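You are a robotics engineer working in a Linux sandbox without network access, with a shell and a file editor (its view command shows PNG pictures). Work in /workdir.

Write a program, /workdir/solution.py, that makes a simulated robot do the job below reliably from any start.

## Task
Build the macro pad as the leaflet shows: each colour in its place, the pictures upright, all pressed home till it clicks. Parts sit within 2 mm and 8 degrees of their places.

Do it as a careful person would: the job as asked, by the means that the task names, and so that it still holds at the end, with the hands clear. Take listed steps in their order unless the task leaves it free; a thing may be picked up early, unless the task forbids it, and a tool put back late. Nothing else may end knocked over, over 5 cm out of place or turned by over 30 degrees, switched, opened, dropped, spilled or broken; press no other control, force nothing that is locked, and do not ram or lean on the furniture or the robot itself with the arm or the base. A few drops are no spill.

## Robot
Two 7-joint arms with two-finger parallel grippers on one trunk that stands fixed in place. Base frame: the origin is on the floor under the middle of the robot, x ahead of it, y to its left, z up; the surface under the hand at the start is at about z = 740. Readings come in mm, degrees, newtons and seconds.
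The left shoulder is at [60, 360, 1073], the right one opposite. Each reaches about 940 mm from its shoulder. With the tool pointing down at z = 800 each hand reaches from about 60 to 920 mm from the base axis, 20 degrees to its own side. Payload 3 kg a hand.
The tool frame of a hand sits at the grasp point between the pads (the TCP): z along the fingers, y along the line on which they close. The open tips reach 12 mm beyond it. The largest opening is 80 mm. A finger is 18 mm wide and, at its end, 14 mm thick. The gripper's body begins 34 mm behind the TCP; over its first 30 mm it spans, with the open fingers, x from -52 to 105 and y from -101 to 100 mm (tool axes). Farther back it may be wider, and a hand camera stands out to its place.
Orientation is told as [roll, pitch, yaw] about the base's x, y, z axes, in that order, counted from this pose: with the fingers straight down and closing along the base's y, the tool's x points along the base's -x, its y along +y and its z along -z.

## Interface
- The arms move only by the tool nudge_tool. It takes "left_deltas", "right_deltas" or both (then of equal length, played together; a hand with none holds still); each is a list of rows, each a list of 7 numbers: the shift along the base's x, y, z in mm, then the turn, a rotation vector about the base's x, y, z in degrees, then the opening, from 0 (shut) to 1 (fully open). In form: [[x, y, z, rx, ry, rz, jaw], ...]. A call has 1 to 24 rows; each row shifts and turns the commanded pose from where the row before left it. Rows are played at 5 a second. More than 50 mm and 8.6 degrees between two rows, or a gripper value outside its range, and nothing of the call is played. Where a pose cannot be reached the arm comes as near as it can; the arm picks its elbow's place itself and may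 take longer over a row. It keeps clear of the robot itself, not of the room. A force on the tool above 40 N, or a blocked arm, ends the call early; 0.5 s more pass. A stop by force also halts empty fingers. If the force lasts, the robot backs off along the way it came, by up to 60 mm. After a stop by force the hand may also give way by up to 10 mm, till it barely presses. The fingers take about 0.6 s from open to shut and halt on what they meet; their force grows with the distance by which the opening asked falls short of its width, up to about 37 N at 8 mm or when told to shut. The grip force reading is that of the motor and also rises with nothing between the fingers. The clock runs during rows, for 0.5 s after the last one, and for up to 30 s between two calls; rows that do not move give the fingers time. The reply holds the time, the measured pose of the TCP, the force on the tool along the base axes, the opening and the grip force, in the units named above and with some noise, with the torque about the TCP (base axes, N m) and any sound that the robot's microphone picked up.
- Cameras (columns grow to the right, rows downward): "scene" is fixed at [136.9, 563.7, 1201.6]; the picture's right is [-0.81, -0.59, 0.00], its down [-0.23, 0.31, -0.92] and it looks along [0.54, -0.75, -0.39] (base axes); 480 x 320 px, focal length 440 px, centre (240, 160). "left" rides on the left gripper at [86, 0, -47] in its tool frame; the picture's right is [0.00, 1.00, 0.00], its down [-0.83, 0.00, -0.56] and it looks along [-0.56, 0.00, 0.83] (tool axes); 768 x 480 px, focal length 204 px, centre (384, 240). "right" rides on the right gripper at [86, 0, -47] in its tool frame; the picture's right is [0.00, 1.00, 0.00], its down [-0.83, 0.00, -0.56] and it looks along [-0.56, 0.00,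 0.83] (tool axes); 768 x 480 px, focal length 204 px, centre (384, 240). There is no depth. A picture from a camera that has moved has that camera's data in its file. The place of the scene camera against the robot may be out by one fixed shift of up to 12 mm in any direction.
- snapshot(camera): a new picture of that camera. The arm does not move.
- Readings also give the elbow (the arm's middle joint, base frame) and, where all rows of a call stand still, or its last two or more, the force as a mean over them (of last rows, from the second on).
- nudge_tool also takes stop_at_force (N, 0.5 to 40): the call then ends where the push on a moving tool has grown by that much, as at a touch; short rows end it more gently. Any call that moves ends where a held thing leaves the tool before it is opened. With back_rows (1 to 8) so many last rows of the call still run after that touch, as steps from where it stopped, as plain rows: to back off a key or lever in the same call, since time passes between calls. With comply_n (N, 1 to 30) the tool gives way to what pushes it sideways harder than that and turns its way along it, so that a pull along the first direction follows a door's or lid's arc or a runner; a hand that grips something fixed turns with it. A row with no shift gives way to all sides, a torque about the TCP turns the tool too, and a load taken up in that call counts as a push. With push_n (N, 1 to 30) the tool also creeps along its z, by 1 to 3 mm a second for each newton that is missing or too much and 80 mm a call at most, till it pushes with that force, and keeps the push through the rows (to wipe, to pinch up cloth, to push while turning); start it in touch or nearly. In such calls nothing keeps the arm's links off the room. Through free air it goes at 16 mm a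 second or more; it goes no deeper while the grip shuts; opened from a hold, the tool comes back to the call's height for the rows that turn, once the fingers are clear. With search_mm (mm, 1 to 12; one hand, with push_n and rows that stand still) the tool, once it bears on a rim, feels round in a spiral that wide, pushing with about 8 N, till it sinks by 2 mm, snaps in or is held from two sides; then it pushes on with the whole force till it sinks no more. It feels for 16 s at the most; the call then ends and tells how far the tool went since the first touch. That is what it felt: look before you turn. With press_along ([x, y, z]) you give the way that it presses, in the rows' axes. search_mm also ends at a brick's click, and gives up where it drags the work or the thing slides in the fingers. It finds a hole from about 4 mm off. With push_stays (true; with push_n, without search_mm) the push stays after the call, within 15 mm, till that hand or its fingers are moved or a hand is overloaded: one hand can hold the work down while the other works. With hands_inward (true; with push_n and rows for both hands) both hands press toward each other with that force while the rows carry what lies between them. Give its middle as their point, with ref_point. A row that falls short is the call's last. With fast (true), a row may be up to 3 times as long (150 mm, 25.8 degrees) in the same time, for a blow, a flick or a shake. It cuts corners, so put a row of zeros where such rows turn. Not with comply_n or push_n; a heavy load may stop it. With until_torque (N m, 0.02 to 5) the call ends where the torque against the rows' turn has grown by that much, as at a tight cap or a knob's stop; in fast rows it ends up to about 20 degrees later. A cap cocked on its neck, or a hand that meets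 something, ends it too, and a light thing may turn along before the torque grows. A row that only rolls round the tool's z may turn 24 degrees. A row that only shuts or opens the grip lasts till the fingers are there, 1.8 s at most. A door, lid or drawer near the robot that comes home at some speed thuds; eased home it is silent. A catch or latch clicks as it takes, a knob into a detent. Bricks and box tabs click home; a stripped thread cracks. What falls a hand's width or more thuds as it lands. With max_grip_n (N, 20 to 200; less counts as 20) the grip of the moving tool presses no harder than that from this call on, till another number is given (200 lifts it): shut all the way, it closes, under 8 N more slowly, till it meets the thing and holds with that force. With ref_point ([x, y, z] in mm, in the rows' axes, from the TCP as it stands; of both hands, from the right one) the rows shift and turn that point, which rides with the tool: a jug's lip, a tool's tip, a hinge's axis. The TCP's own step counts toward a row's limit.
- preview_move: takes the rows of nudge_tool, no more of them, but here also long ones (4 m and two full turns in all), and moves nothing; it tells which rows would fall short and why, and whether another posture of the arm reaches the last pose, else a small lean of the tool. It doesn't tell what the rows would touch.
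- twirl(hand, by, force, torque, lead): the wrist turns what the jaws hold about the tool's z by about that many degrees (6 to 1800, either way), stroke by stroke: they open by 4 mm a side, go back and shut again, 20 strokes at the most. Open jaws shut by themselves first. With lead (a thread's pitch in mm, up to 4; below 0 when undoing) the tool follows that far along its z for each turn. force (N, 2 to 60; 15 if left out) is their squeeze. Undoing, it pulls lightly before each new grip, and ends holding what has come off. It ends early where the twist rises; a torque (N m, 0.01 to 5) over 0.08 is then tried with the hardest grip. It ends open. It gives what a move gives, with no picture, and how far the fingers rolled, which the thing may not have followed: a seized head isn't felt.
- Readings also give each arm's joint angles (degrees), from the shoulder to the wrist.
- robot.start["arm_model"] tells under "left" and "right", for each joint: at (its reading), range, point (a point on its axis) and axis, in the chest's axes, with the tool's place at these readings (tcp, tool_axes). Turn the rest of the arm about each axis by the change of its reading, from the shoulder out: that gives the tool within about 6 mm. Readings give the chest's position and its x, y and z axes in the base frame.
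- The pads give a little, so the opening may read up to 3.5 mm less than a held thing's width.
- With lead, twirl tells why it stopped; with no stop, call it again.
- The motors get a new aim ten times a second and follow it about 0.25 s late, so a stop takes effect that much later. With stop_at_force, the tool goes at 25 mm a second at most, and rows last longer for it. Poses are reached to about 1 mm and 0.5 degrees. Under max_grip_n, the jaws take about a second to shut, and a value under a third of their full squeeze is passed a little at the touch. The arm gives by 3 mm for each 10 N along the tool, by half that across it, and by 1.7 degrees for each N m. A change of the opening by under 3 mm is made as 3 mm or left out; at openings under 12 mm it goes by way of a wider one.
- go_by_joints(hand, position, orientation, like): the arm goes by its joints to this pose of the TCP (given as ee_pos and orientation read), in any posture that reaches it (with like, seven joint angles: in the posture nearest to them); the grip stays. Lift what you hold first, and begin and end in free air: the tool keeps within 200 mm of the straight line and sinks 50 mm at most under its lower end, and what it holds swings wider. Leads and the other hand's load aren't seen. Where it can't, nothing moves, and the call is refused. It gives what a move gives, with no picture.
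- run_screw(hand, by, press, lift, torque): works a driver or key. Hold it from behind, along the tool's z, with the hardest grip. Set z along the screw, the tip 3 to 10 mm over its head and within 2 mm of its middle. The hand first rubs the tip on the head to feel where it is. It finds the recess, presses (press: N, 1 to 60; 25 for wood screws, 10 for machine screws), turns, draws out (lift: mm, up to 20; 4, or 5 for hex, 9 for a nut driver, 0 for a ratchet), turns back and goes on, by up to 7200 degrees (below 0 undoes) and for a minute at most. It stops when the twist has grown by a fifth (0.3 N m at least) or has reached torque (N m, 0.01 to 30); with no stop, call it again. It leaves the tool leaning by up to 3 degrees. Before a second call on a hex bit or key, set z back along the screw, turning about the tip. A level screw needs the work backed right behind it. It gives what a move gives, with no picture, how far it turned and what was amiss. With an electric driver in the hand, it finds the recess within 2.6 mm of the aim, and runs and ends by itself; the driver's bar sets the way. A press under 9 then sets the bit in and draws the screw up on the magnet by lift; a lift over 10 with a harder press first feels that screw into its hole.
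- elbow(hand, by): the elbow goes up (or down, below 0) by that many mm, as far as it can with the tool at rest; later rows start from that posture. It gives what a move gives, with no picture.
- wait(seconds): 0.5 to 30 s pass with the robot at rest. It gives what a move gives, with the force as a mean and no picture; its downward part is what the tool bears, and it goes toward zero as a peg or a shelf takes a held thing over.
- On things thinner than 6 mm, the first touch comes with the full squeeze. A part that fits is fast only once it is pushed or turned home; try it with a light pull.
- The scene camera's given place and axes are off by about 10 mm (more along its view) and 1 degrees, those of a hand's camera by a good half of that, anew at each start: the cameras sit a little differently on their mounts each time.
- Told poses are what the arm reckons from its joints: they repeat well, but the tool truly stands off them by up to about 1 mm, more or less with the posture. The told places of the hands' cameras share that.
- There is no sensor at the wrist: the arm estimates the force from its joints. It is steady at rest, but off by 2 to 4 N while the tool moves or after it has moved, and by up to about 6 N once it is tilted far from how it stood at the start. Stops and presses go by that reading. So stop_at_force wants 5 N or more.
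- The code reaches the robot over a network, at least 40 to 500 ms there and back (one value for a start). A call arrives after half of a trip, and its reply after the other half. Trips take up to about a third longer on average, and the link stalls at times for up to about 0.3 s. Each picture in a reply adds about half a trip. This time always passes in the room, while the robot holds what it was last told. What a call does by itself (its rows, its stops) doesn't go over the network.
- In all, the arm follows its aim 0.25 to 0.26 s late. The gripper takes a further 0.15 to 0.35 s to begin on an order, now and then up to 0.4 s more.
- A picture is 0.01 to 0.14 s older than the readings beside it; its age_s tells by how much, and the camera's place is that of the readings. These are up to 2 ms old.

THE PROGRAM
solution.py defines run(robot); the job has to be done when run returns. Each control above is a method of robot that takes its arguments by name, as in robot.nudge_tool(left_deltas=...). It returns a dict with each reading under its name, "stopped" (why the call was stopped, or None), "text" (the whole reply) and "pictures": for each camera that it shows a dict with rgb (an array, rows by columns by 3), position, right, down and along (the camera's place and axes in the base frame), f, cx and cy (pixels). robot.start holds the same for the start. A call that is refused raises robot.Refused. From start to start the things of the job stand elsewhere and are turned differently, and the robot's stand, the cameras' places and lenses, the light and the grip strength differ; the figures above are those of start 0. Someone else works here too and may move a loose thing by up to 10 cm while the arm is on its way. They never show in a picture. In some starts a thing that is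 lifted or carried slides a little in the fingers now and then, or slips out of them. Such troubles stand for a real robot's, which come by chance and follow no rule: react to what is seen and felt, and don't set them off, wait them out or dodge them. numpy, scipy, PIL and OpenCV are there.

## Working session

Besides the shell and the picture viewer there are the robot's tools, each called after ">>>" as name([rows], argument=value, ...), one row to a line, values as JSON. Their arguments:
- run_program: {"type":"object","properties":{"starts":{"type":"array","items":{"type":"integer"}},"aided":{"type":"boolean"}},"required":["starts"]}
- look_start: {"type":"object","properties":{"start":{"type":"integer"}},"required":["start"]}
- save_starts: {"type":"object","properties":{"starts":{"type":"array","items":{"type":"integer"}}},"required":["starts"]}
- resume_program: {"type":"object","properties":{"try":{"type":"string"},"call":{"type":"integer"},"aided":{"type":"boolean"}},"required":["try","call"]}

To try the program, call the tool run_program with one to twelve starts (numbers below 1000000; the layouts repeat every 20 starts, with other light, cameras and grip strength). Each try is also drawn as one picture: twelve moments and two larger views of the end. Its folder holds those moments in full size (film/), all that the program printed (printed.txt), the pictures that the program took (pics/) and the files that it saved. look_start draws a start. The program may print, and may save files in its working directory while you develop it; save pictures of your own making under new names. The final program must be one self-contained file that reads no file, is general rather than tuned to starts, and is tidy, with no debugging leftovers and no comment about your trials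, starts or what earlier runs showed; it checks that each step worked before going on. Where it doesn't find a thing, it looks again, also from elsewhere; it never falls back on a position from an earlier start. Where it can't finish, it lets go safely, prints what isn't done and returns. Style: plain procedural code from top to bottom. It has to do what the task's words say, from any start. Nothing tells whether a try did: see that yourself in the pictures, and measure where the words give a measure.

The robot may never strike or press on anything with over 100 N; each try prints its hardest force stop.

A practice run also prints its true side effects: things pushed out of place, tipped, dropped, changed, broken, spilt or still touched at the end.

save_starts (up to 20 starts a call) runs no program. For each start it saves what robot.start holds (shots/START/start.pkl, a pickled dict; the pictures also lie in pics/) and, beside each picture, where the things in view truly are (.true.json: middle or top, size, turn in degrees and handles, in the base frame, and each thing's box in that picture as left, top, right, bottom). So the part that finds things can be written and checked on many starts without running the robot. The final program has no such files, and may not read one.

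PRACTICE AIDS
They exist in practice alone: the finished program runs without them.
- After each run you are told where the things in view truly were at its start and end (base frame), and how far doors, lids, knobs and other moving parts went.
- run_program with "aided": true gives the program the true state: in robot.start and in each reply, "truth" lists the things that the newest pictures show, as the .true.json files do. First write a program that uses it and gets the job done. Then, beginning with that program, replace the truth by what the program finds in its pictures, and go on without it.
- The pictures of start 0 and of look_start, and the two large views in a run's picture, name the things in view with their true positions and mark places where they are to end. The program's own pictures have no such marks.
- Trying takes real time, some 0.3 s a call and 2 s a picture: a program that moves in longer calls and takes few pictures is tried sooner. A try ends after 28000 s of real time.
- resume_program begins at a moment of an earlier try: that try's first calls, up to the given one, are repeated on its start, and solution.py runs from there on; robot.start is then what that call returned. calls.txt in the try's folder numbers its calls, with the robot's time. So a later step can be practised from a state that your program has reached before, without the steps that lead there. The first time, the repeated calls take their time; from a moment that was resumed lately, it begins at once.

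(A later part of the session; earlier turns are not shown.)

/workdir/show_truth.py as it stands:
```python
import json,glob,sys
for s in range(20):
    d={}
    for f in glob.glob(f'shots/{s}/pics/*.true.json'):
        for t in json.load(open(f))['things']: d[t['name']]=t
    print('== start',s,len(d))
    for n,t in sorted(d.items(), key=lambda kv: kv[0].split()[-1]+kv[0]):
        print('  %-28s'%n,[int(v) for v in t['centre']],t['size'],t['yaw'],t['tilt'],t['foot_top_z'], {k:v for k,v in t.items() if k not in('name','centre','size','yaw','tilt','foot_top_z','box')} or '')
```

```bash
cd /workdir; python3 show_truth.py | tail -n +171
```

```text
== start 10 16
  macro pad base               [630, -80, 760] [152.0, 70.0, 25.0] -90.0 0 [748.0, 773.0] 
  circuit board                [603, 115, 775] [140.0, 58.0, 26.0] -90.0 0 [762.0, 788.0] 
  black flash keycap           [564, -158, 753] [18.0, 18.0, 11.0] 32.0 0 [748.0, 759.0] 
  orange play keycap           [529, -156, 745] [18.0, 18.0, 11.0] 3.0 0 [740.0, 751.0] 
  pink heart keycap            [645, -245, 753] [18.0, 18.0, 11.0] -178.0 0 [748.0, 759.0] 
  red microphone keycap        [705, -338, 753] [18.0, 18.0, 11.0] 113.0 0 [748.0, 759.0] 
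  teal camera keycap           [562, 9, 753] [18.0, 18.0, 11.0] 176.0 0 [748.0, 759.0] 
  white bell keycap            [607, -210, 753] [18.0, 18.0, 11.0] -96.0 0 [748.0, 759.0] 
  volume knob                  [751, -141, 756] [23.0, 23.0, 17.0] 31.0 0 [748.0, 765.0] 
  switch plate                 [701, 115, 761] [140.0, 58.0, 5.0] -90.0 0 [759.0, 763.0] 
  blue switch                  [532, -339, 749] [16.0, 16.0, 18.0] -57.0 0 [740.0, 758.0] 
  green switch                 [637, -306, 757] [16.0, 16.0, 18.0] -94.0 0 [748.0, 766.0] 
  purple switch                [764, -3, 757] [16.0, 16.0, 18.0] -47.0 0 [748.0, 766.0] 
  red switch                   [536, -196, 749] [16.0, 16.0, 18.0] 87.0 0 [740.0, 758.0] 
  white switch                 [507, -42, 748] [16.0, 16.0, 18.0] -2.0 31 [736.0, 760.0] 
  yellow switch                [756, -292, 757] [16.0, 16.0, 18.0] -126.0 0 [748.0, 766.0] 
== start 11 16
  macro pad base               [630, 120, 760] [152.0, 70.0, 25.0] -90.0 0 [748.0, 773.0] 
  circuit board                [603, 315, 775] [140.0, 58.0, 26.0] -90.0 0 [762.0, 788.0] 
  black flash keycap           [612, 5, 753] [18.0, 18.0, 11.0] 76.0 0 [748.0, 759.0] 
  orange play keycap           [579, 223, 753] [18.0, 18.0, 11.0] 26.0 0 [748.0, 759.0] 
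  pink heart keycap            [597, -110, 753] [18.0, 18.0, 11.0] -174.0 0 [748.0, 759.0] 
  red microphone keycap        [599, -144, 753] [18.0, 18.0, 11.0] 87.0 0 [748.0, 759.0] 
  teal camera keycap           [644, -108, 753] [18.0, 18.0, 11.0] -165.0 0 [748.0, 759.0] 
  white bell keycap            [564, 61, 753] [18.0, 18.0, 11.0] 37.0 0 [748.0, 759.0] 
  volume knob                  [796, 185, 748] [23.0, 23.0, 17.0] -17.0 0 [740.0, 757.0] 
  switch plate                 [701, 315, 761] [140.0, 58.0, 5.0] -90.0 0 [759.0, 763.0] 
  blue switch                  [562, 143, 757] [16.0, 16.0, 18.0] -68.0 0 [748.0, 766.0] 
  green switch                 [692, -144, 757] [16.0, 16.0, 18.0] -80.0 0 [748.0, 766.0] 
  purple switch                [781, -64, 749] [16.0, 16.0, 18.0] -11.0 0 [740.0, 758.0] 
  red switch                   [528, -1, 748] [16.0, 16.0, 18.0] 8.0 98 [739.0, 757.0] 
  white switch                 [535, 104, 749] [16.0, 16.0, 18.0] 22.0 1 [740.0, 758.0] 
  yellow switch                [776, 235, 749] [16.0, 16.0, 18.0] -18.0 0 [740.0, 758.0] 
== start 12 16
  macro pad base               [680, 70, 760] [152.0, 70.0, 25.0] -90.0 0 [748.0, 773.0] 
  circuit board                [653, 265, 775] [140.0, 58.0, 26.0] -90.0 0 [762.0, 788.0] 
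  black flash keycap           [581, -185, 745] [18.0, 18.0, 11.0] 122.0 0 [740.0, 751.0] 
  orange play keycap           [587, -67, 750] [18.0, 18.0, 11.0] -170.0 40 [740.0, 760.0] 
  pink heart keycap            [598, -28, 753] [18.0, 18.0, 11.0] 92.0 0 [748.0, 759.0] 
  red microphone keycap        [598, 132, 753] [18.0, 18.0, 11.0] 6.0 0 [748.0, 759.0] 
  teal camera keycap           [639, -155, 753] [18.0, 18.0, 11.0] 92.0 0 [748.0, 759.0] 
  white bell keycap            [617, 53, 753] [18.0, 18.0, 11.0] -138.0 0 [748.0, 759.0] 
  volume knob                  [776, -20, 756] [23.0, 23.0, 17.0] -148.0 0 [748.0, 765.0] 
  switch plate                 [751, 265, 761] [140.0, 58.0, 5.0] -90.0 0 [759.0, 763.0] 
  blue switch                  [661, -63, 757] [16.0, 16.0, 18.0] -89.0 0 [748.0, 766.0] 
  green switch                 [849, -185, 749] [16.0, 16.0, 18.0] 158.0 0 [740.0, 758.0] 
  purple switch                [830, -81, 749] [16.0, 16.0, 18.0] -173.0 0 [740.0, 758.0] 
  red switch                   [574, -108, 748] [16.0, 16.0, 18.0] -104.0 124 [736.0, 759.0] 
  white switch                 [694, -29, 757] [16.0, 16.0, 18.0] -91.0 0 [748.0, 766.0] 
  yellow switch                [838, 21, 748] [16.0, 16.0, 18.0] -4.0 98 [739.0, 757.0] 
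== start 13 16
  macro pad base               [680, 20, 760] [152.0, 70.0, 25.0] -90.0 0 [748.0, 773.0] 
  circuit board                [653, 215, 775] [140.0, 58.0, 26.0] -90.0 0 [762.0, 788.0] 
  black flash keycap           [657, -129, 753] [18.0, 18.0, 11.0] 158.0 0 [748.0, 759.0] 
  orange play keycap           [608, -58, 753] [18.0, 18.0, 11.0] -173.0 0 [748.0, 759.0] 
  pink heart keycap            [721, -237, 753] [18.0, 18.0, 11.0] -25.0 0 [748.0, 759.0] 
  red microphone keycap        [646, -220, 753] [18.0, 18.0, 11.0] -97.0 0 [748.0, 759.0] 
  teal camera keycap           [590, 54, 751] [18.0, 18.0, 11.0] -155.0 37 [740.0, 763.0] 
  white bell keycap            [603, -193, 753] [18.0, 18.0, 11.0] -38.0 0 [748.0, 759.0] 
  volume knob                  [832, -86, 748] [23.0, 23.0, 17.0] -138.0 0 [740.0, 757.0] 
  switch plate                 [751, 215, 761] [140.0, 58.0, 5.0] -90.0 0 [759.0, 763.0] 
  blue switch                  [810, -237, 757] [16.0, 16.0, 18.0] -55.0 0 [748.0, 766.0] 
  green switch                 [683, -211, 757] [16.0, 16.0, 18.0] 123.0 0 [748.0, 766.0] 
  purple switch                [845, -140, 749] [16.0, 16.0, 18.0] 37.0 0 [740.0, 758.0] 
  red switch                   [604, 2, 757] [16.0, 16.0, 18.0] -120.0 0 [748.0, 766.0] 
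  white switch                 [697, -167, 757] [16.0, 16.0, 18.0] 14.0 0 [748.0, 766.0] 
  yellow switch                [739, -50, 757] [16.0, 16.0, 18.0] -166.0 0 [748.0, 766.0] 
== start 14 16
  macro pad base               [580, 20, 760] [152.0, 70.0, 25.0] -90.0 0 [748.0, 773.0] 
  circuit board                [553, 215, 775] [140.0, 58.0, 26.0] -90.0 0 [762.0, 788.0] 
  black flash keycap           [481, 48, 745] [18.0, 18.0, 11.0] -56.0 0 [740.0, 751.0] 
  orange play keycap           [544, -147, 753] [18.0, 18.0, 11.0] 0.0 0 [748.0, 759.0] 
  pink heart keycap            [499, -148, 753] [18.0, 18.0, 11.0] 83.0 0 [748.0, 759.0] 
  red microphone keycap        [477, -193, 745] [18.0, 18.0, 11.0] 84.0 0 [740.0, 751.0] 
  teal camera keycap           [506, -12, 753] [18.0, 18.0, 11.0] -131.0 0 [748.0, 759.0] 
  white bell keycap            [504, -49, 753] [18.0, 18.0, 11.0] 156.0 0 [748.0, 759.0] 
  volume knob                  [713, 153, 756] [23.0, 23.0, 17.0] 122.0 0 [748.0, 765.0] 
  switch plate                 [651, 215, 761] [140.0, 58.0, 5.0] -90.0 0 [759.0, 763.0] 
  blue switch                  [697, -241, 757] [16.0, 16.0, 18.0] -48.0 0 [748.0, 766.0] 
  green switch                 [673, -206, 760] [16.0, 16.0, 18.0] -90.0 0 [751.0, 769.0] 
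  purple switch                [729, -184, 749] [16.0, 16.0, 18.0] -95.0 0 [740.0, 758.0] 
  red switch                   [534, -107, 757] [16.0, 16.0, 18.0] 13.0 0 [748.0, 766.0] 
  white switch                 [519, -232, 757] [16.0, 16.0, 18.0] 121.0 0 [748.0, 766.0] 
  yellow switch                [649, 55, 757] [16.0, 16.0, 18.0] 98.0 0 [748.0, 766.0] 
== start 15 16
  macro pad base               [580, 20, 760] [152.0, 70.0, 25.0] -90.0 0 [748.0, 773.0] 
  circuit board                [553, 215, 775] [140.0, 58.0, 26.0] -90.0 0 [762.0, 788.0] 
  black flash keycap           [502, -25, 753] [18.0, 18.0, 11.0] -18.0 0 [748.0, 759.0] 
  orange play keycap           [749, -233, 745] [18.0, 18.0, 11.0] -146.0 0 [740.0, 751.0] 
  pink heart keycap            [651, -236, 753] [18.0, 18.0, 11.0] 39.0 0 [748.0, 759.0] 
  red microphone keycap        [575, -158, 753] [18.0, 18.0, 11.0] -87.0 0 [748.0, 759.0] 
  teal camera keycap           [483, 21, 745] [18.0, 18.0, 11.0] -170.0 0 [740.0, 751.0] 
  white bell keycap            [539, -196, 753] [18.0, 18.0, 11.0] -20.0 0 [748.0, 759.0] 
  volume knob                  [707, 7, 756] [23.0, 23.0, 17.0] 21.0 0 [748.0, 765.0] 
  switch plate                 [651, 215, 761] [140.0, 58.0, 5.0] -90.0 0 [759.0, 763.0] 
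  blue switch                  [524, 51, 757] [16.0, 16.0, 18.0] 86.0 0 [748.0, 766.0] 
  green switch                 [480, -223, 749] [16.0, 16.0, 18.0] -101.0 0 [740.0, 758.0] 
  purple switch                [649, 80, 757] [16.0, 16.0, 18.0] 57.0 0 [748.0, 766.0] 
  red switch                   [486, -164, 748] [16.0, 16.0, 18.0] -89.0 74 [738.0, 758.0] 
  white switch                 [515, -111, 757] [16.0, 16.0, 18.0] 93.0 0 [748.0, 766.0] 
  yellow switch                [751, -48, 749] [16.0, 16.0, 18.0] 90.0 0 [740.0, 758.0] 
== start 16 16
  macro pad base               [630, 20, 760] [152.0, 70.0, 25.0] -90.0 0 [748.0, 773.0] 
  circuit board                [603, 215, 775] [140.0, 58.0, 26.0] -90.0 0 [762.0, 788.0] 
  black flash keycap           [637, 124, 753] [18.0, 18.0, 11.0] 55.0 0 [748.0, 759.0] 
  orange play keycap           [533, -44, 749] [18.0, 18.0, 11.0] -150.0 30 [740.0, 758.0] 
  pink heart keycap            [589, -117, 753] [18.0, 18.0, 11.0] 12.0 0 [748.0, 759.0] 
  red microphone keycap        [548, -102, 753] [18.0, 18.0, 11.0] -159.0 0 [748.0, 759.0] 
  teal camera keycap           [804, -241, 745] [18.0, 18.0, 11.0] 121.0 0 [740.0, 751.0] 
  white bell keycap            [537, -225, 750] [18.0, 18.0, 11.0] 103.0 43 [740.0, 760.0] 
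  volume knob                  [784, 158, 751] [23.0, 23.0, 17.0] 99.0 85 [735.0, 767.0] 
  switch plate                 [701, 215, 761] [140.0, 58.0, 5.0] -90.0 0 [759.0, 763.0] 
  blue switch                  [525, 46, 749] [16.0, 16.0, 18.0] 128.0 0 [740.0, 758.0] 
  green switch                 [601, -237, 757] [16.0, 16.0, 18.0] -40.0 0 [748.0, 766.0] 
  purple switch                [747, -64, 757] [16.0, 16.0, 18.0] 85.0 0 [748.0, 766.0] 
  red switch                   [652, -240, 757] [16.0, 16.0, 18.0] 81.0 0 [748.0, 766.0] 
  white switch                 [644, -89, 757] [16.0, 16.0, 18.0] 121.0 0 [748.0, 766.0] 
  yellow switch                [781, 89, 749] [16.0, 16.0, 18.0] -55.0 0 [740.0, 758.0] 
== start 17 16
  macro pad base               [630, 70, 760] [152.0, 70.0, 25.0] -90.0 0 [748.0, 773.0] 
  circuit board                [603, 265, 775] [140.0, 58.0, 26.0] -90.0 0 [762.0, 788.0] 
  black flash keycap           [641, -148, 753] [18.0, 18.0, 11.0] 86.0 0 [748.0, 759.0] 
  orange play keycap           [597, -193, 753] [18.0, 18.0, 11.0] -29.0 0 [748.0, 759.0] 
  pink heart keycap            [564, 117, 753] [18.0, 18.0, 11.0] -68.0 0 [748.0, 759.0] 
  red microphone keycap        [625, -108, 753] [18.0, 18.0, 11.0] -87.0 0 [748.0, 759.0] 
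  teal camera keycap           [780, -195, 745] [18.0, 18.0, 11.0] 127.0 0 [740.0, 751.0] 
  white bell keycap            [677, -183, 753] [18.0, 18.0, 11.0] 30.0 0 [748.0, 759.0] 
  volume knob                  [793, 231, 748] [23.0, 23.0, 17.0] -176.0 0 [740.0, 757.0] 
  switch plate                 [701, 265, 761] [140.0, 58.0, 5.0] -90.0 0 [759.0, 763.0] 
  blue switch                  [530, -133, 749] [16.0, 16.0, 18.0] 156.0 0 [740.0, 758.0] 
  green switch                 [525, -1, 748] [16.0, 16.0, 18.0] -88.0 140 [736.0, 760.0] 
  purple switch                [790, -3, 749] [16.0, 16.0, 18.0] -83.0 0 [740.0, 758.0] 
  red switch                   [547, -44, 757] [16.0, 16.0, 18.0] -31.0 0 [748.0, 766.0] 
  white switch                 [569, 46, 757] [16.0, 16.0, 18.0] -58.0 0 [748.0, 766.0] 
  yellow switch                [689, 7, 757] [16.0, 16.0, 18.0] 109.0 0 [748.0, 766.0] 
== start 18 16
  macro pad base               [630, 20, 760] [152.0, 70.0, 25.0] -90.0 0 [748.0, 773.0] 
  circuit board                [603, 215, 775] [140.0, 58.0, 26.0] -90.0 0 [762.0, 788.0] 
  black flash keycap           [532, -219, 749] [18.0, 18.0, 11.0] -26.0 21 [740.0, 758.0] 
  orange play keycap           [694, -230, 753] [18.0, 18.0, 11.0] -84.0 0 [748.0, 759.0] 
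  pink heart keycap            [533, 150, 745] [18.0, 18.0, 11.0] -90.0 0 [740.0, 751.0] 
  red microphone keycap        [536, -121, 750] [18.0, 18.0, 11.0] 149.0 24 [740.0, 760.0] 
  teal camera keycap           [644, 163, 753] [18.0, 18.0, 11.0] 4.0 0 [748.0, 759.0] 
  white bell keycap            [589, -205, 753] [18.0, 18.0, 11.0] 178.0 0 [748.0, 759.0] 
  volume knob                  [780, -167, 748] [23.0, 23.0, 17.0] -18.0 0 [740.0, 757.0] 
  switch plate                 [701, 215, 761] [140.0, 58.0, 5.0] -90.0 0 [759.0, 763.0] 
  blue switch                  [551, 34, 757] [16.0, 16.0, 18.0] 141.0 0 [748.0, 766.0] 
  green switch                 [614, -152, 757] [16.0, 16.0, 18.0] -19.0 0 [748.0, 766.0] 
  purple switch                [729, 88, 757] [16.0, 16.0, 18.0] 108.0 0 [748.0, 766.0] 
  red switch                   [530, -42, 749] [16.0, 16.0, 18.0] -7.0 0 [740.0, 758.0] 
  white switch                 [637, -118, 757] [16.0, 16.0, 18.0] -84.0 0 [748.0, 766.0] 
  yellow switch                [755, -110, 757] [16.0, 16.0, 18.0] -94.0 0 [748.0, 766.0] 
== start 19 16
  macro pad base               [580, 20, 760] [152.0, 70.0, 25.0] -90.0 0 [748.0, 773.0] 
  circuit board                [553, 215, 775] [140.0, 58.0, 26.0] -90.0 0 [762.0, 788.0] 
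  black flash keycap           [488, 111, 751] [18.0, 18.0, 11.0] 70.0 29 [740.0, 761.0] 
  orange play keycap           [500, 42, 753] [18.0, 18.0, 11.0] 136.0 0 [748.0, 759.0] 
  pink heart keycap            [527, -233, 753] [18.0, 18.0, 11.0] 168.0 0 [748.0, 759.0] 
  red microphone keycap        [481, -21, 745] [18.0, 18.0, 11.0] -93.0 0 [740.0, 751.0] 
  teal camera keycap           [563, -242, 753] [18.0, 18.0, 11.0] 91.0 0 [748.0, 759.0] 
  white bell keycap            [476, -127, 745] [18.0, 18.0, 11.0] -40.0 0 [740.0, 751.0] 
  volume knob                  [731, -98, 751] [23.0, 23.0, 17.0] -95.0 85 [735.0, 767.0] 
  switch plate                 [651, 215, 761] [140.0, 58.0, 5.0] -90.0 0 [759.0, 763.0] 
  blue switch                  [627, -110, 760] [16.0, 16.0, 18.0] -90.0 0 [751.0, 769.0] 
  green switch                 [743, -237, 749] [16.0, 16.0, 18.0] 28.0 0 [740.0, 758.0] 
  purple switch                [725, 22, 749] [16.0, 16.0, 18.0] 155.0 1 [740.0, 758.0] 
  red switch                   [538, -182, 757] [16.0, 16.0, 18.0] 129.0 0 [748.0, 766.0] 
  white switch                 [500, -57, 757] [16.0, 16.0, 18.0] 68.0 0 [748.0, 766.0] 
  yellow switch                [643, 67, 757] [16.0, 16.0, 18.0] -64.0 0 [748.0, 766.0] 
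```

```bash
cd /workdir; cat > crop.py <<'E'
import sys
from PIL import Image
f=sys.argv[1]; x0,y0,x1,y1=map(int,sys.argv[2:6]); s=float(sys.argv[6]); rot=len(sys.argv)>7 and int(sys.argv[7])
im=Image.open(f).crop((x0,y0,x1,y1)); im=im.resize((int(im.width*s),int(im.height*s)),Image.LANCZOS)
if rot: im=im.rotate(rot,expand=True)
im.save('/tmp/crop.png')
E
python3 crop.py shots/0/pics/000_right.png 340 120 700 450 3.5 180; cp /tmp/crop.png /tmp/c1.png; python3 crop.py shots/0/pics/000_scene.png 0 60 360 320 3.5
```

```text
(no output)
```

View /tmp/c1.png

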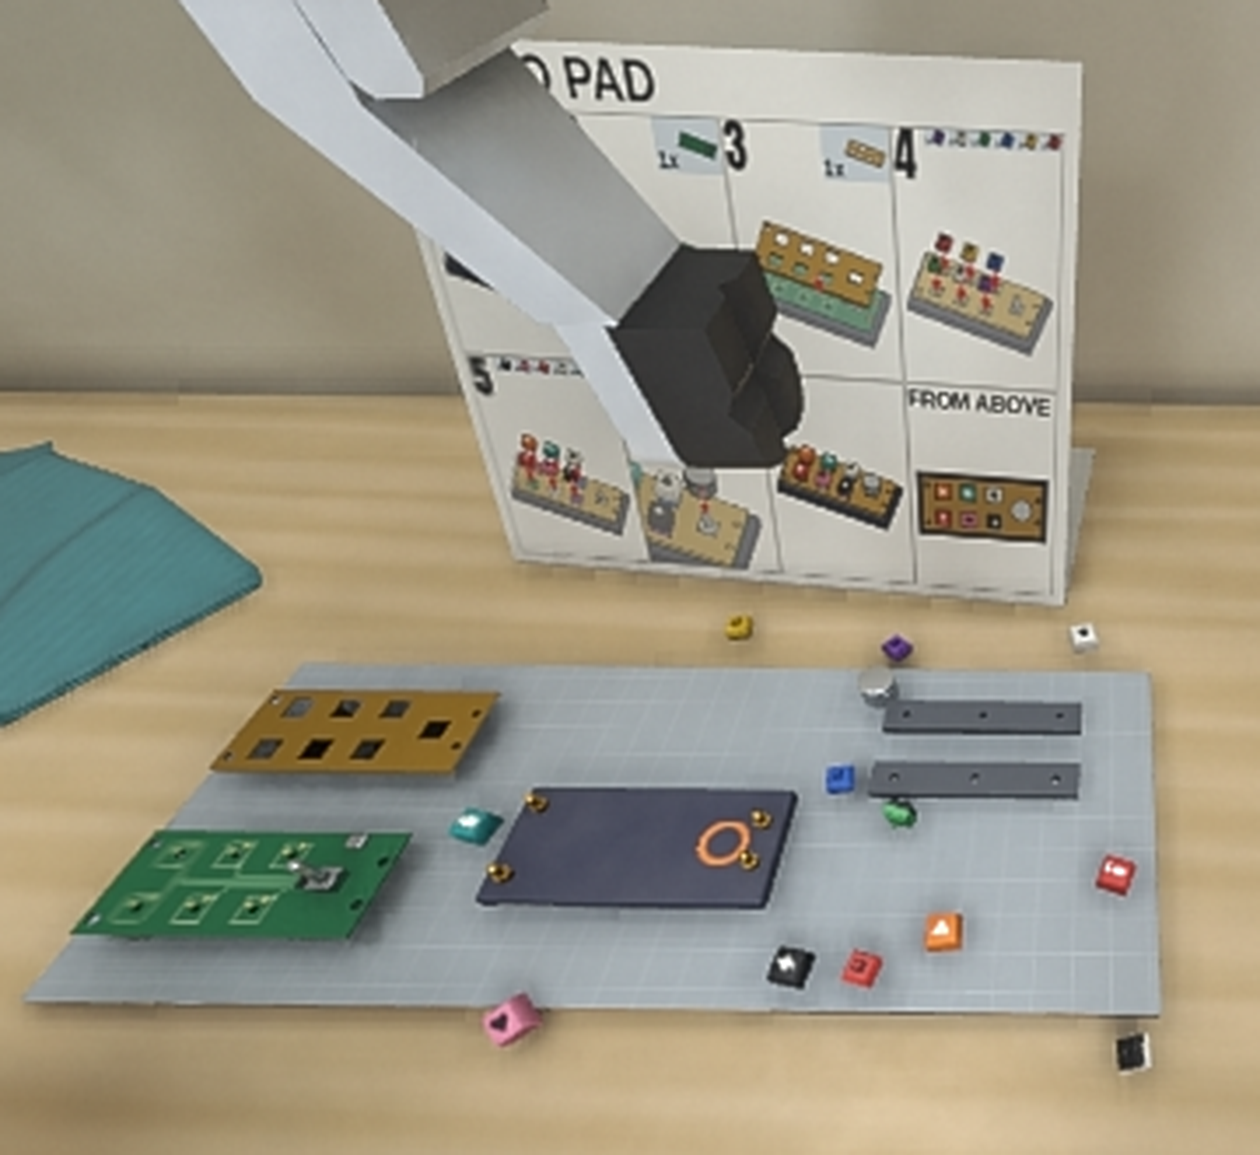

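View /tmp/crop.png

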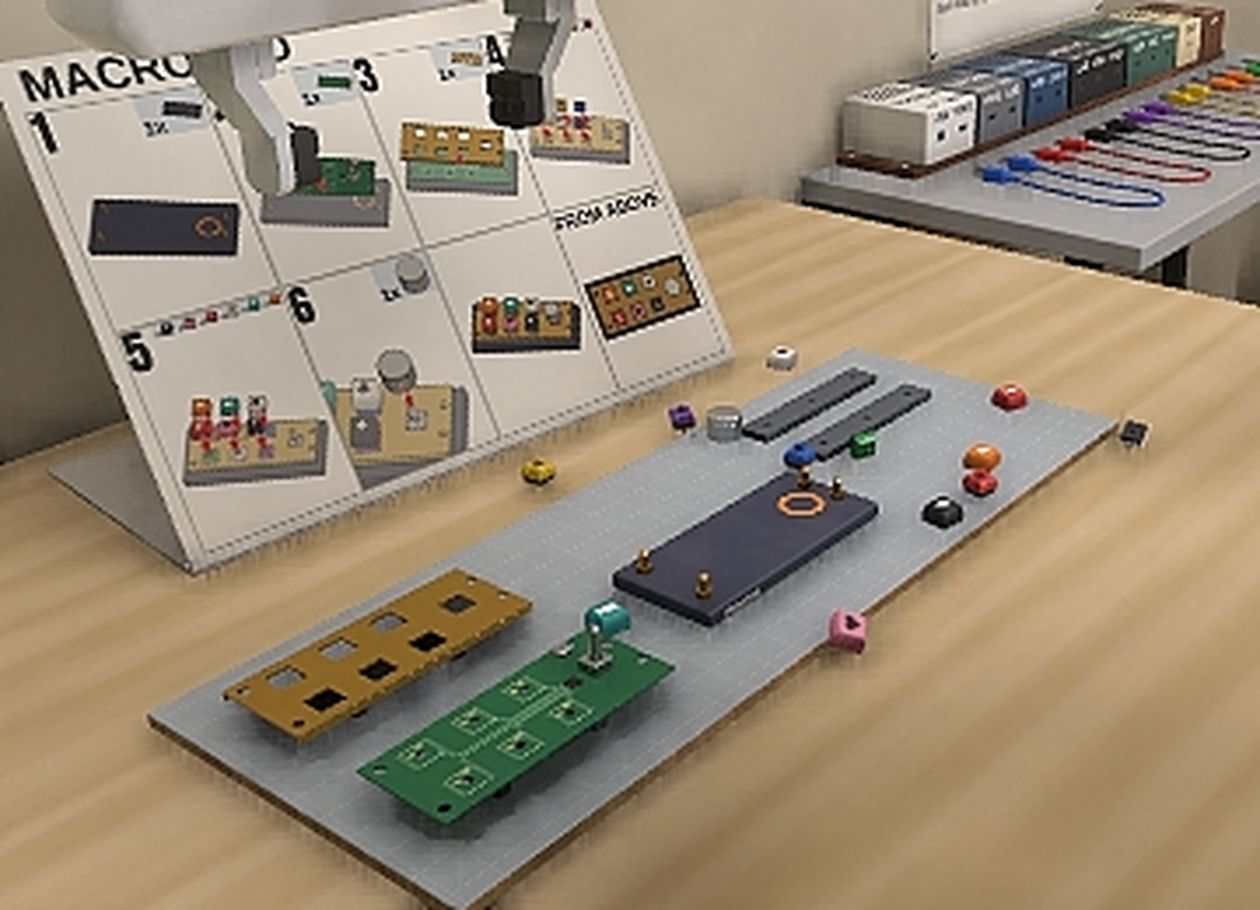

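>>> look_start(start=2)

```text
time: 0.0
left_ee_pos: [652.6, 146.1, 1004.9]
left_orientation: [0.0, 0.0, 0.0]
left_contact_force: [0.0, 0.0, 0.0]
left_ft_torque: [0.0, 0.0, 0.0]
left_gripper_width: 80.0
left_finger_force: 0.1
left_joint angles: [18.1, 17.6, 1.9, 105.0, -0.7, 57.4, 20.3]
left_elbow: [224.9, 303.0, 1348.9]
right_ee_pos: [608.1, -271.9, 1003.8]
right_orientation: [0.0, 0.0, 0.0]
right_contact_force: [0.0, 0.0, 0.0]
right_ft_torque: [0.0, 0.0, 0.0]
right_gripper_width: 80.0
right_finger_force: 0.0
right_joint angles: [5.5, 5.5, 3.7, 122.1, -0.4, 52.4, 9.4]
right_elbow: [171.1, -344.0, 1380.1]
chest position: [0.0, 0.1, 1072.9]
chest axes: [[1.0, 0.0, 0.0], [0.0, 1.0, 0.0], [0.0, 0.0, 1.0]]
pictures: runs/002_start2/pics/000_scene.png, runs/002_start2/pics/000_right.png, runs/002_start2/pics/000_left.png
```

View /workdir/runs/002_start2/pics/000_right.png

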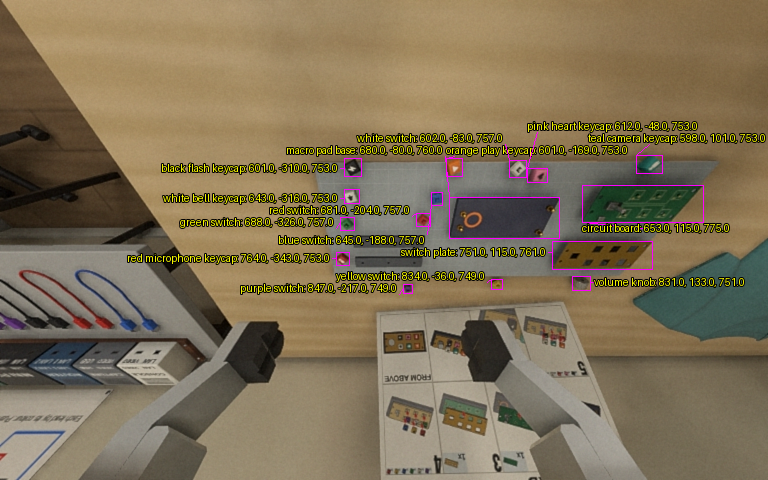

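```bash
cd /workdir; ls -R runs; python3 - <<'E'
from PIL import Image
import pickle,numpy as np
ims=[]
for s in range(20):
    d=pickle.load(open(f'shots/{s}/start.pkl','rb'))
    print(s,d['left_ee_pos'],d['right_ee_pos'],d['pictures']['left']['f'],d['pictures']['right']['f'],d['pictures']['scene']['f'],d['pictures']['scene']['position'], d['chest position'])
    ims.append(d['pictures']['scene']['rgb'])
g=np.vstack([np.hstack(ims[i*4:i*4+4]) for i in range(5)])
Image.fromarray(g).save('/tmp/g.png')
E
```

```text
runs:
002_start2

runs/002_start2:
pics

runs/002_start2/pics:
000_left.json
000_left.png
000_right.json
000_right.png
000_scene.json
000_scene.png
0 [535.7, 246.6, 1065.8] [539.4, -286.6, 1078.9] 203.7 203.7 439.6 [ 136.9  563.7 1201.6] [-0.1, -0.1, 1073.1]
1 [630.0, 203.7, 1039.9] [491.1, -250.6, 994.8] 203.7 203.7 439.6 [ 575.9  792.8 1134.1] [0.1, 0.1, 1073.2]
2 [652.6, 146.1, 1004.9] [608.1, -271.9, 1003.8] 203.7 203.7 439.6 [ 477.  -810.1 1145.4] [0.0, 0.1, 1072.9]
3 [550.3, 139.0, 1017.6] [570.8, -275.6, 1049.8] 203.7 203.7 439.6 [ 218.6  633.8 1069.5] [0.1, 0.0, 1073.1]
4 [597.7, 119.4, 1088.8] [469.4, -317.0, 1011.6] 203.7 203.7 435.5 [ 221.3  660.1 1208.6] [-0.0, -0.1, 1073.1]
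5 [561.0, 206.7, 1047.1] [569.3, -246.4, 1078.7] 203.7 203.7 439.6 [ 226.5 -751.2 1060.9] [0.0, 0.1, 1073.2]
6 [655.7, 138.4, 1049.8] [518.5, -324.4, 1075.8] 203.7 203.7 439.6 [ 171.9  642.4 1077.3] [0.2, 0.0, 1073.0]
7 [483.3, 43.1, 1040.6] [525.7, -421.8, 1058.7] 203.7 203.7 439.6 [ 126.6 -732.7 1237.8] [-0.1, 0.0, 1073.2]
8 [479.5, 191.5, 1024.9] [516.9, -210.4, 1015.2] 203.7 203.7 439.6 [ 163.3  705.1 1177.8] [0.1, -0.0, 1073.2]
9 [634.7, 168.3, 998.7] [542.3, -418.1, 1005.4] 203.7 203.7 423.1 [ 212.6  584.9 1225.2] [0.1, 0.1, 1072.8]
10 [580.0, 124.6, 1091.5] [411.6, -341.2, 1013.4] 203.7 203.7 398.3 [ 550.2 -805.2 1189.4] [0.0, 0.0, 1073.0]
11 [515.0, 266.0, 1058.1] [474.6, -203.2, 1061.1] 203.7 203.7 439.6 [  96.   689.9 1096.5] [-0.1, 0.0, 1073.1]
12 [607.7, 219.8, 993.6] [564.0, -269.5, 1023.2] 203.7 203.7 427.3 [ 609.4  817.3 1047.5] [-0.1, 0.1, 1072.9]
13 [600.9, 246.6, 1054.6] [534.5, -309.2, 996.5] 203.7 203.7 439.6 [ 291.3  650.6 1186. ] [0.0, -0.0, 1073.0]
14 [497.8, 131.4, 1084.7] [618.1, -321.0, 1065.7] 203.7 203.7 439.6 [ 372.   786.7 1058.2] [0.1, -0.1, 1072.9]
15 [636.2, 137.9, 1069.8] [533.0, -362.7, 1037.5] 203.7 203.7 439.6 [ 128.3 -735.1 1206. ] [-0.1, 0.0, 1072.9]
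16 [523.5, 148.6, 1032.4] [555.0, -284.9, 1000.9] 203.7 203.7 439.6 [ 149.7  593.  1191.3] [0.0, -0.0, 1072.9]
17 [619.0, 303.1, 988.6] [640.6, -234.0, 1055.0] 203.7 203.7 439.6 [ 211.3  770.6 1065.8] [-0.2, 0.0, 1073.0]
18 [461.3, 254.8, 1095.5] [659.7, -199.4, 1039.0] 203.7 203.7 439.6 [ 424.  -734.9 1071.1] [-0.0, 0.0, 1073.0]
19 [634.4, 121.4, 1041.1] [455.3, -372.2, 1039.7] 203.7 203.7 439.6 [  81.   607.8 1174.8] [0.1, 0.1, 1073.1]
```

View /tmp/g.png

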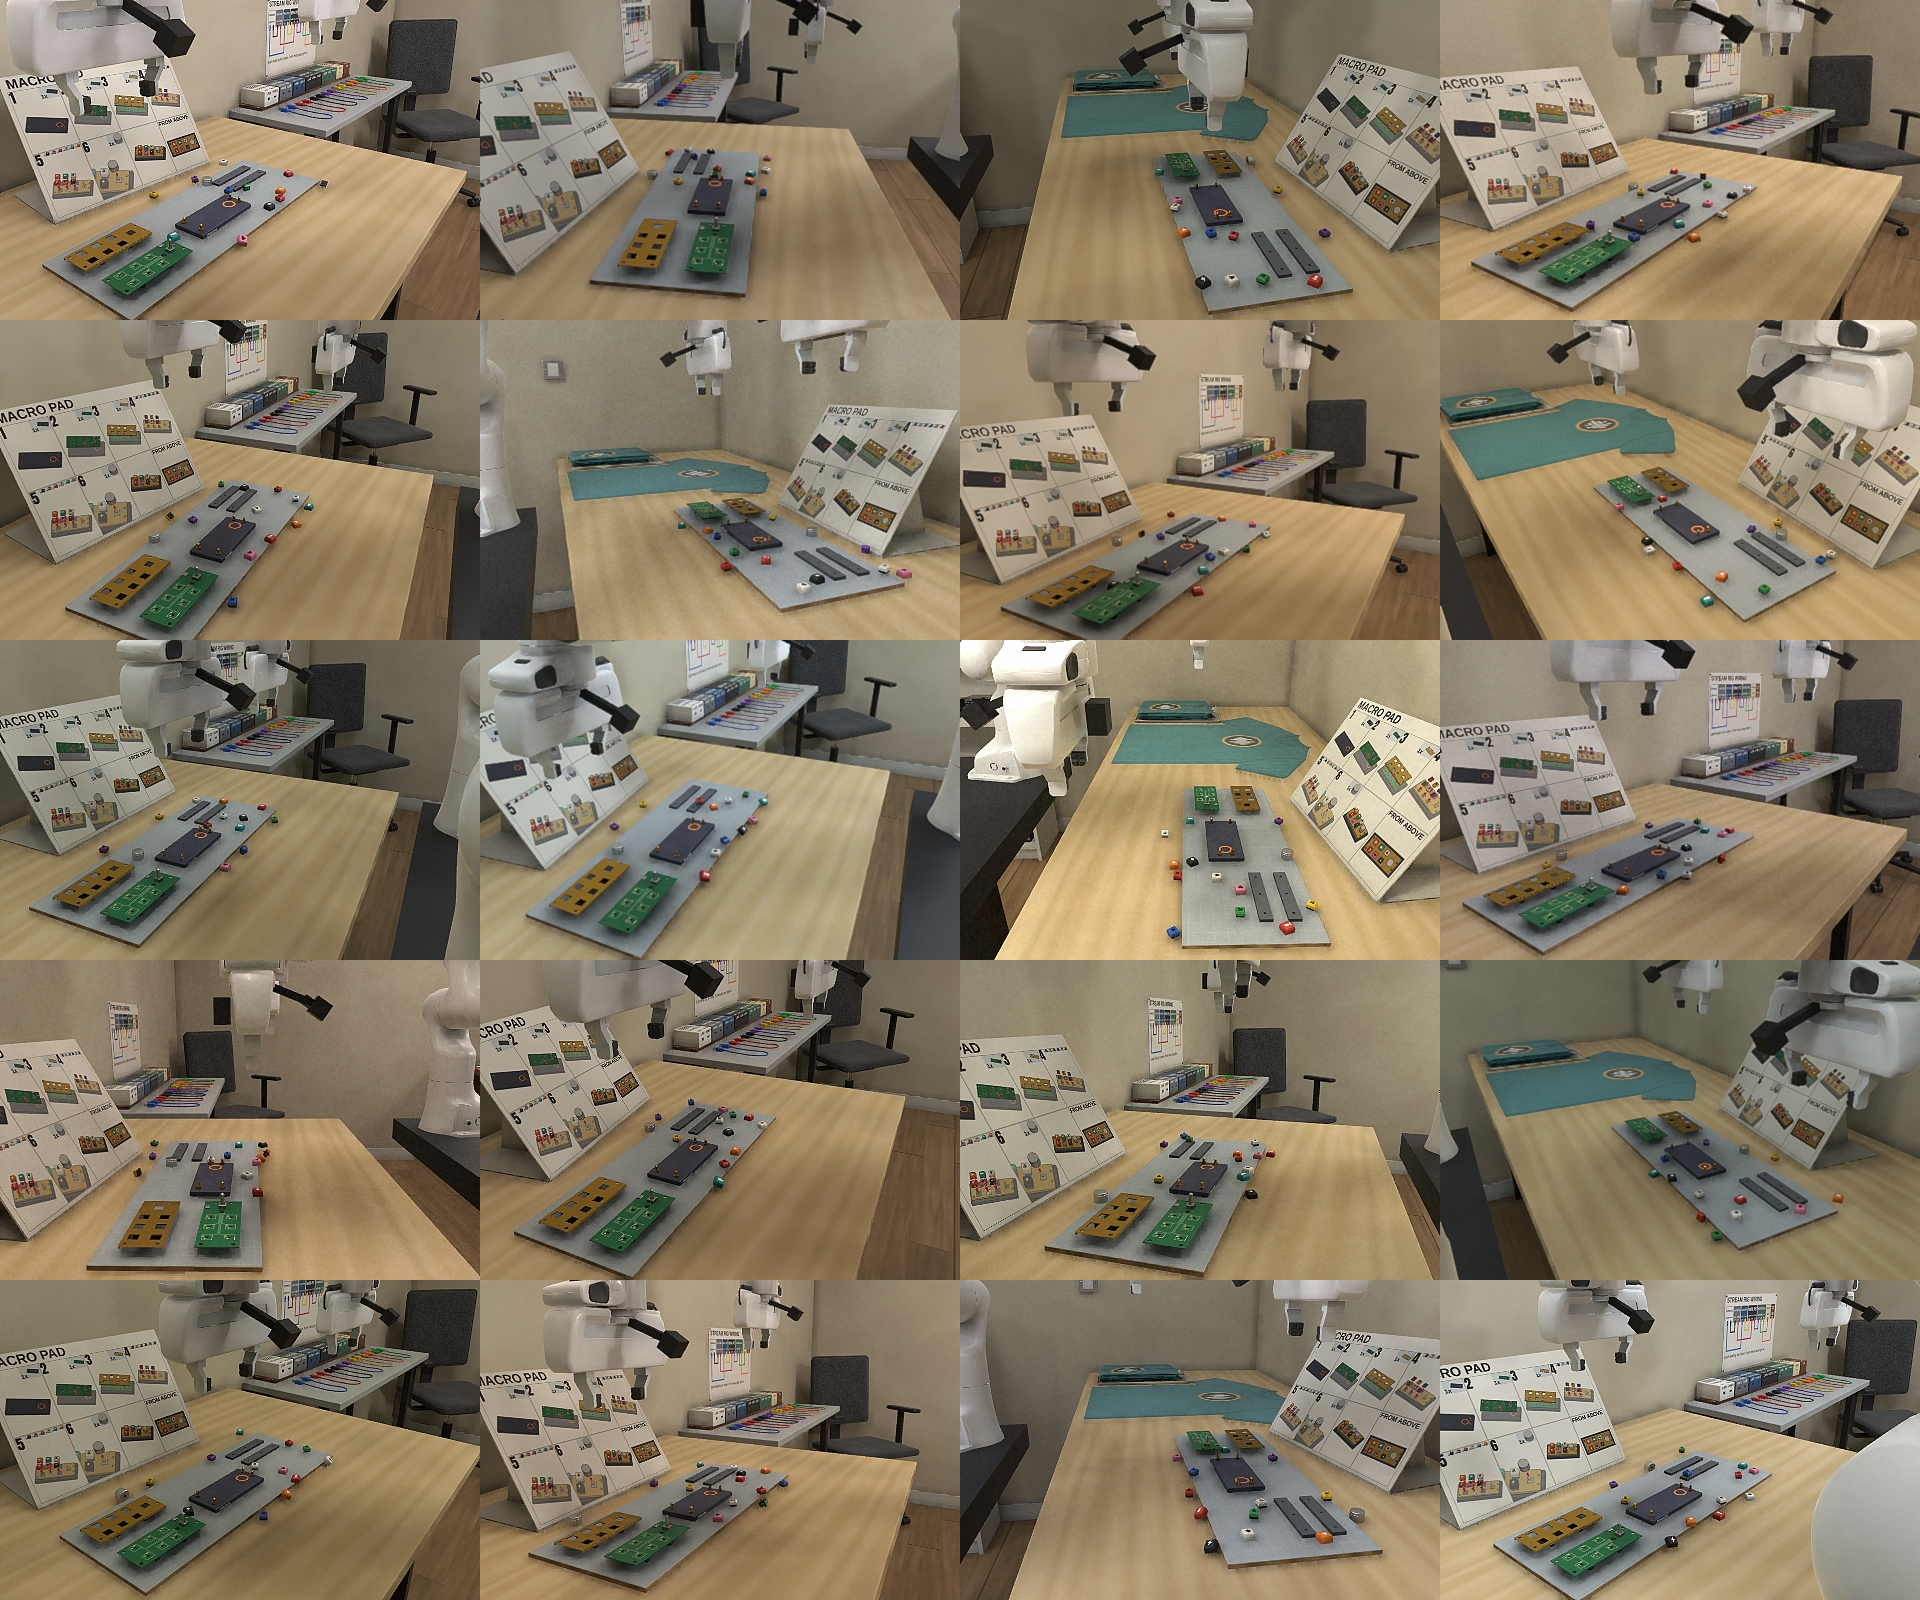

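```bash
cd /workdir; cat > lib0.py <<'E'
import numpy as np, json, pickle
from scipy.spatial.transform import Rotation as Rot
R0=np.diag([-1.,1,-1])
def tool_R(rpy): return Rot.from_euler('xyz',rpy,degrees=True).as_matrix()@R0
def ray(pic,u,v):
    d=np.array(pic['along'])+np.array(pic['right'])*(u-pic['cx'])/pic['f']+np.array(pic['down'])*(v-pic['cy'])/pic['f']
    return np.array(pic['position']),d
def on_z(pic,u,v,z):
    o,d=ray(pic,u,v); return o+d*(z-o[2])/d[2]
def proj(pic,P):
    q=np.array(P,float)-np.array(pic['position']); z=q@np.array(pic['along'])
    return np.stack([pic['cx']+pic['f']*(q@np.array(pic['right']))/z,pic['cy']+pic['f']*(q@np.array(pic['down']))/z],-1)
def tri(obs):
    A=np.zeros((3,3));b=np.zeros(3)
    for pic,u,v in obs:
        o,d=ray(pic,u,v); d=d/np.linalg.norm(d); M=np.eye(3)-np.outer(d,d); A+=M;b+=M@o
    return np.linalg.solve(A,b)
E
python3 - <<'E'
from lib0 import *
d=pickle.load(open('shots/0/start.pkl','rb')); P=d['pictures']
print(on_z(P['right'],396,278,740),on_z(P['right'],551,289,740))
print(on_z(P['left'],184,282,740),on_z(P['left'],354,291,740))
print(tri([(P['right'],391,432),(P['left'],122,434)]))
print('mat',[on_z(P['right'],u,v,748).round() for u,v in [(369,160),(693,164),(613,260),(371,258)]])
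print({k:(v if k!='rgb' else v.shape) for k,v in P['right'].items()})
E
```

```text
[ 836.60137763 -255.43343958  740.        ] [878.59659243 170.69813477 740.        ]
[ 832.96954424 -269.42645544  740.        ] [866.99766199 165.56279588 740.        ]
[ 994.0310602  -273.21380118 1000.76175904]
mat [array([ 539., -313.,  748.]), array([546., 266., 748.]), array([769., 264., 748.]), array([ 763., -318.,  748.])]
{'position': array([ 453.7, -287.1, 1125.9]), 'right': array([1.e-04, 1.e+00, 5.e-04]), 'down': array([ 8.270e-01, -3.000e-04,  5.622e-01]), 'along': array([ 5.622e-01,  4.000e-04, -8.270e-01]), 'f': 203.7, 'cx': 384.0, 'cy': 240.0, 'age_s': 0.016, 'rgb': (480, 768, 3)}
```

```bash
cd /workdir; cat > mv0.py <<'E'
import numpy as np
from scipy.spatial.transform import Rotation as Rot
R0=np.diag([-1.,1,-1])
def tool_R(rpy): return Rot.from_euler('xyz',rpy,degrees=True).as_matrix()@R0
class Arm:
    def __init__(s,robot,hand):
        s.robot=robot;s.hand=hand;s.r=robot.start;s.jaw=s.r[hand+'_gripper_width']/80
        s.jaw=min(1,max(0,s.jaw))
    def pose(s): return np.array(s.r[s.hand+'_ee_pos']),tool_R(s.r[s.hand+'_orientation'])
    def rows(s,rows,**k):
        s.r=s.robot.nudge_tool(**{s.hand+'_deltas':[[float(x) for x in r] for r in rows]},**k); return s.r
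    def go(s,p,R=None,jaw=None,step=40,still=1,**k):
        p0,Ra=s.pose()
        if R is None: R=Ra
        if jaw is not None: s.jaw=jaw
        d=np.array(p)-p0; w=Rot.from_matrix(R@Ra.T).as_rotvec(degrees=True)
        n=max(1,int(np.ceil(max(np.linalg.norm(d)/step,np.linalg.norm(w)/8))))
        rows=[[*(d/n),*(w/n),s.jaw]]*n+[[0]*6+[s.jaw]]*still
        while rows:
            s.rows(rows[:24],**k); rows=rows[24:]
            if s.r['stopped']: print('stopped',s.r['stopped']);break
        return s.r
E
cat > solution.py <<'E'
import sys,pickle,time,os
sys.path.insert(0,'/workdir')
import numpy as np
from mv0 import *
def run(robot):
    print(os.getcwd())
    A=Arm(robot,'right'); L=Arm(robot,'left')
    L.go([450,400,1050])
    print(L.r['text']); print(L.r.keys(), list(L.r['pictures']))
    pics=[]
    def snap():
        r=robot.snapshot(camera='right'); pics.append(r['pictures']['right']); print(len(pics),r['time'],A.r['right_ee_pos'],A.r['right_orientation'])
    for y in (-200,-100,0,100):
        A.go([850,y,900],tool_R([0,-25,0])); snap()
    for y in (100,0,-100,-200):
        A.go([790,y,800],tool_R([0,-15,0])); snap()
    for p in [(690,-230,800),(620,-170,790),(650,-30,800),(620,165,810),(720,165,800),(560,0,785),(560,-300,785)]:
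        A.go([A.pose()[0][0],A.pose()[0][1],830],tool_R([0,0,0])); A.go([p[0],p[1],830]); A.go(p); snap()
    print(A.r['text'])
    pickle.dump(pics,open('pics.pkl','wb'))
E
```

```text
(no output)
```

>>> run_program(starts=[0])

```text
start 0: the program crashed; ended at 5 s after 3 calls; force stops 0; side effects: none; picture: runs/003_start0/film.png
truly, at the start (base frame, mm): circuit board middle [603.0, 165.0, 775.0], turned -90.0 degrees; switch plate middle [701.0, 165.0, 761.0], turned -90.0 degrees; volume knob middle [742.0, -139.0, 756.0], turned -19.0 degrees; red switch middle [563.0, -165.0, 757.0], turned 165.0 degrees; orange play keycap middle [584.0, -202.0, 753.0], turned 4.0 degrees; yellow switch middle [800.0, -29.0, 749.0], turned -85.0 degrees; teal camera keycap middle [642.0, 72.0, 753.0], turned 77.0 degrees; blue switch middle [673.0, -130.0, 757.0], turned -170.0 degrees; white bell keycap middle [797.0, -269.0, 745.0], turned 103.0 degrees; green switch middle [651.0, -168.0, 756.0], turned -110.0 degrees; red microphone keycap middle [617.0, -292.0, 753.0], turned 161.0 degrees; white switch middle [527.0, -301.0, 748.0], turned -85.0 degrees; pink heart keycap middle [538.0, 4.0, 751.0], turned -56.0 degrees; purple switch middle [782.0, -142.0, 749.0], turned -37.0 degrees; black flash keycap middle [565.0, -127.0, 753.0], turned -10.0 degrees; macro pad base middle [630.0, -30.0, 760.0], turned -90.0 degrees
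truly, at the end (base frame, mm): circuit board middle [603.0, 165.0, 775.0], turned -90.0 degrees; switch plate middle [701.0, 165.0, 761.0], turned -90.0 degrees; volume knob middle [742.0, -139.0, 756.0], turned -19.0 degrees; red switch middle [563.0, -165.0, 757.0], turned 165.0 degrees; orange play keycap middle [584.0, -202.0, 753.0], turned 4.0 degrees; yellow switch middle [800.0, -29.0, 749.0], turned -85.0 degrees; teal camera keycap middle [642.0, 72.0, 753.0], turned 77.0 degrees; blue switch middle [673.0, -130.0, 757.0], turned -170.0 degrees; white bell keycap middle [797.0, -269.0, 745.0], turned 103.0 degrees; green switch middle [651.0, -168.0, 756.0], turned -110.0 degrees; red microphone keycap middle [617.0, -292.0, 753.0], turned 161.0 degrees; white switch middle [527.0, -301.0, 748.0], turned -85.0 degrees; pink heart keycap middle [538.0, 4.0, 751.0], turned -56.0 degrees; purple switch middle [782.0, -142.0, 749.0], turned -37.0 degrees; black flash keycap middle [565.0, -127.0, 753.0], turned -10.0 degrees; macro pad leaflet middle [945.0, -54.0, 873.0], turned -96.0 degrees
/workdir/runs/003_start0
time: 1.8
left_ee_pos: [449.7, 399.6, 1049.7]
left_orientation: [0.0, -0.1, 0.1]
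left_contact_force: [-0.3, -0.8, 0.0]
left_ft_torque: [0.1, -0.14, 0.05]
left_gripper_width: 79.9
left_finger_force: 0.1
left_joint angles: [-0.6, -26.2, -5.0, 148.5, -2.6, 57.5, -3.7]
left_elbow: [-5.8, 367.1, 1393.0]
right_ee_pos: [539.4, -286.9, 1078.9]
right_orientation: [0.0, 0.0, 0.0]
right_contact_force: [-0.9, -0.5, -0.4]
right_ft_torque: [0.16, -0.01, -0.01]
right_gripper_width: 79.9
right_finger_force: 0.0
right_joint angles: [4.7, -11.0, 3.8, 129.9, 0.8, 61.1, 8.0]
right_elbow: [80.0, -352.9, 1399.1]
left joints allow a turn about the tool's z of: [250.0, -170.0]
chest position: [-0.1, -0.1, 1073.1]
chest axes: [[1.0, 0.0001, 0.0], [-0.0001, 1.0, 0.0], [0.0, 0.0, 1.0]]
dict_keys(['stopped', 'text', 'time', 'left_ee_pos', 'left_orientation', 'left_contact_force', 'left_ft_torque', 'left_gripper_width', 'left_finger_force', 'left_joint angles', 'left_elbow', 'right_ee_pos', 'right_orientation', 'right_contact_force', 'right_ft_torque', 'right_gripper_width', 'right_finger_force', 'right_joint angles', 'right_elbow', "left joints allow a turn about the tool's z of", 'chest position', 'chest axes', 'pictures']) []
Traceback (most recent call last):
  File "solution.py", line 14, in run
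    A.go([850,y,900],tool_R([0,-25,0])); snap()
                                         ~~~~^^
  File "solution.py", line 12, in snap
    r=robot.snapshot(camera='right'); pics.append(r['pictures']['right']); print(len(pics),r['time'],A.r['right_ee_pos'],A.r['right_orientation'])
                                                                                           ~^^^^^^^^
KeyError: 'time'
```

```bash
cd /workdir; sed -i "s/print(len(pics),r\['time'\],/print(len(pics),list(r),/" solution.py; ls runs/003_start0 runs/003_start0/*; cat runs/003_start0/calls.txt
```

```text
runs/003_start0/calls.txt
runs/003_start0/film.png
runs/003_start0/printed.txt
runs/003_start0/solution.py

runs/003_start0:
calls.txt
film
film.png
pics
printed.txt
solution.py

runs/003_start0/film:
00_0s.png
01_0s.png
02_0s.png
03_0s.png
04_0s.png
05_0s.png
06_5s.png
07_5s.png
08_5s.png
09_5s.png
10_5s.png
11_5s.png

runs/003_start0/pics:
000_left.json
000_left.png
000_right.json
000_right.png
000_scene.json
000_scene.png
003_right.json
003_right.png
1 1.8 s nudge_tool
2 4.8 s nudge_tool
3 5.0 s snapshot
```

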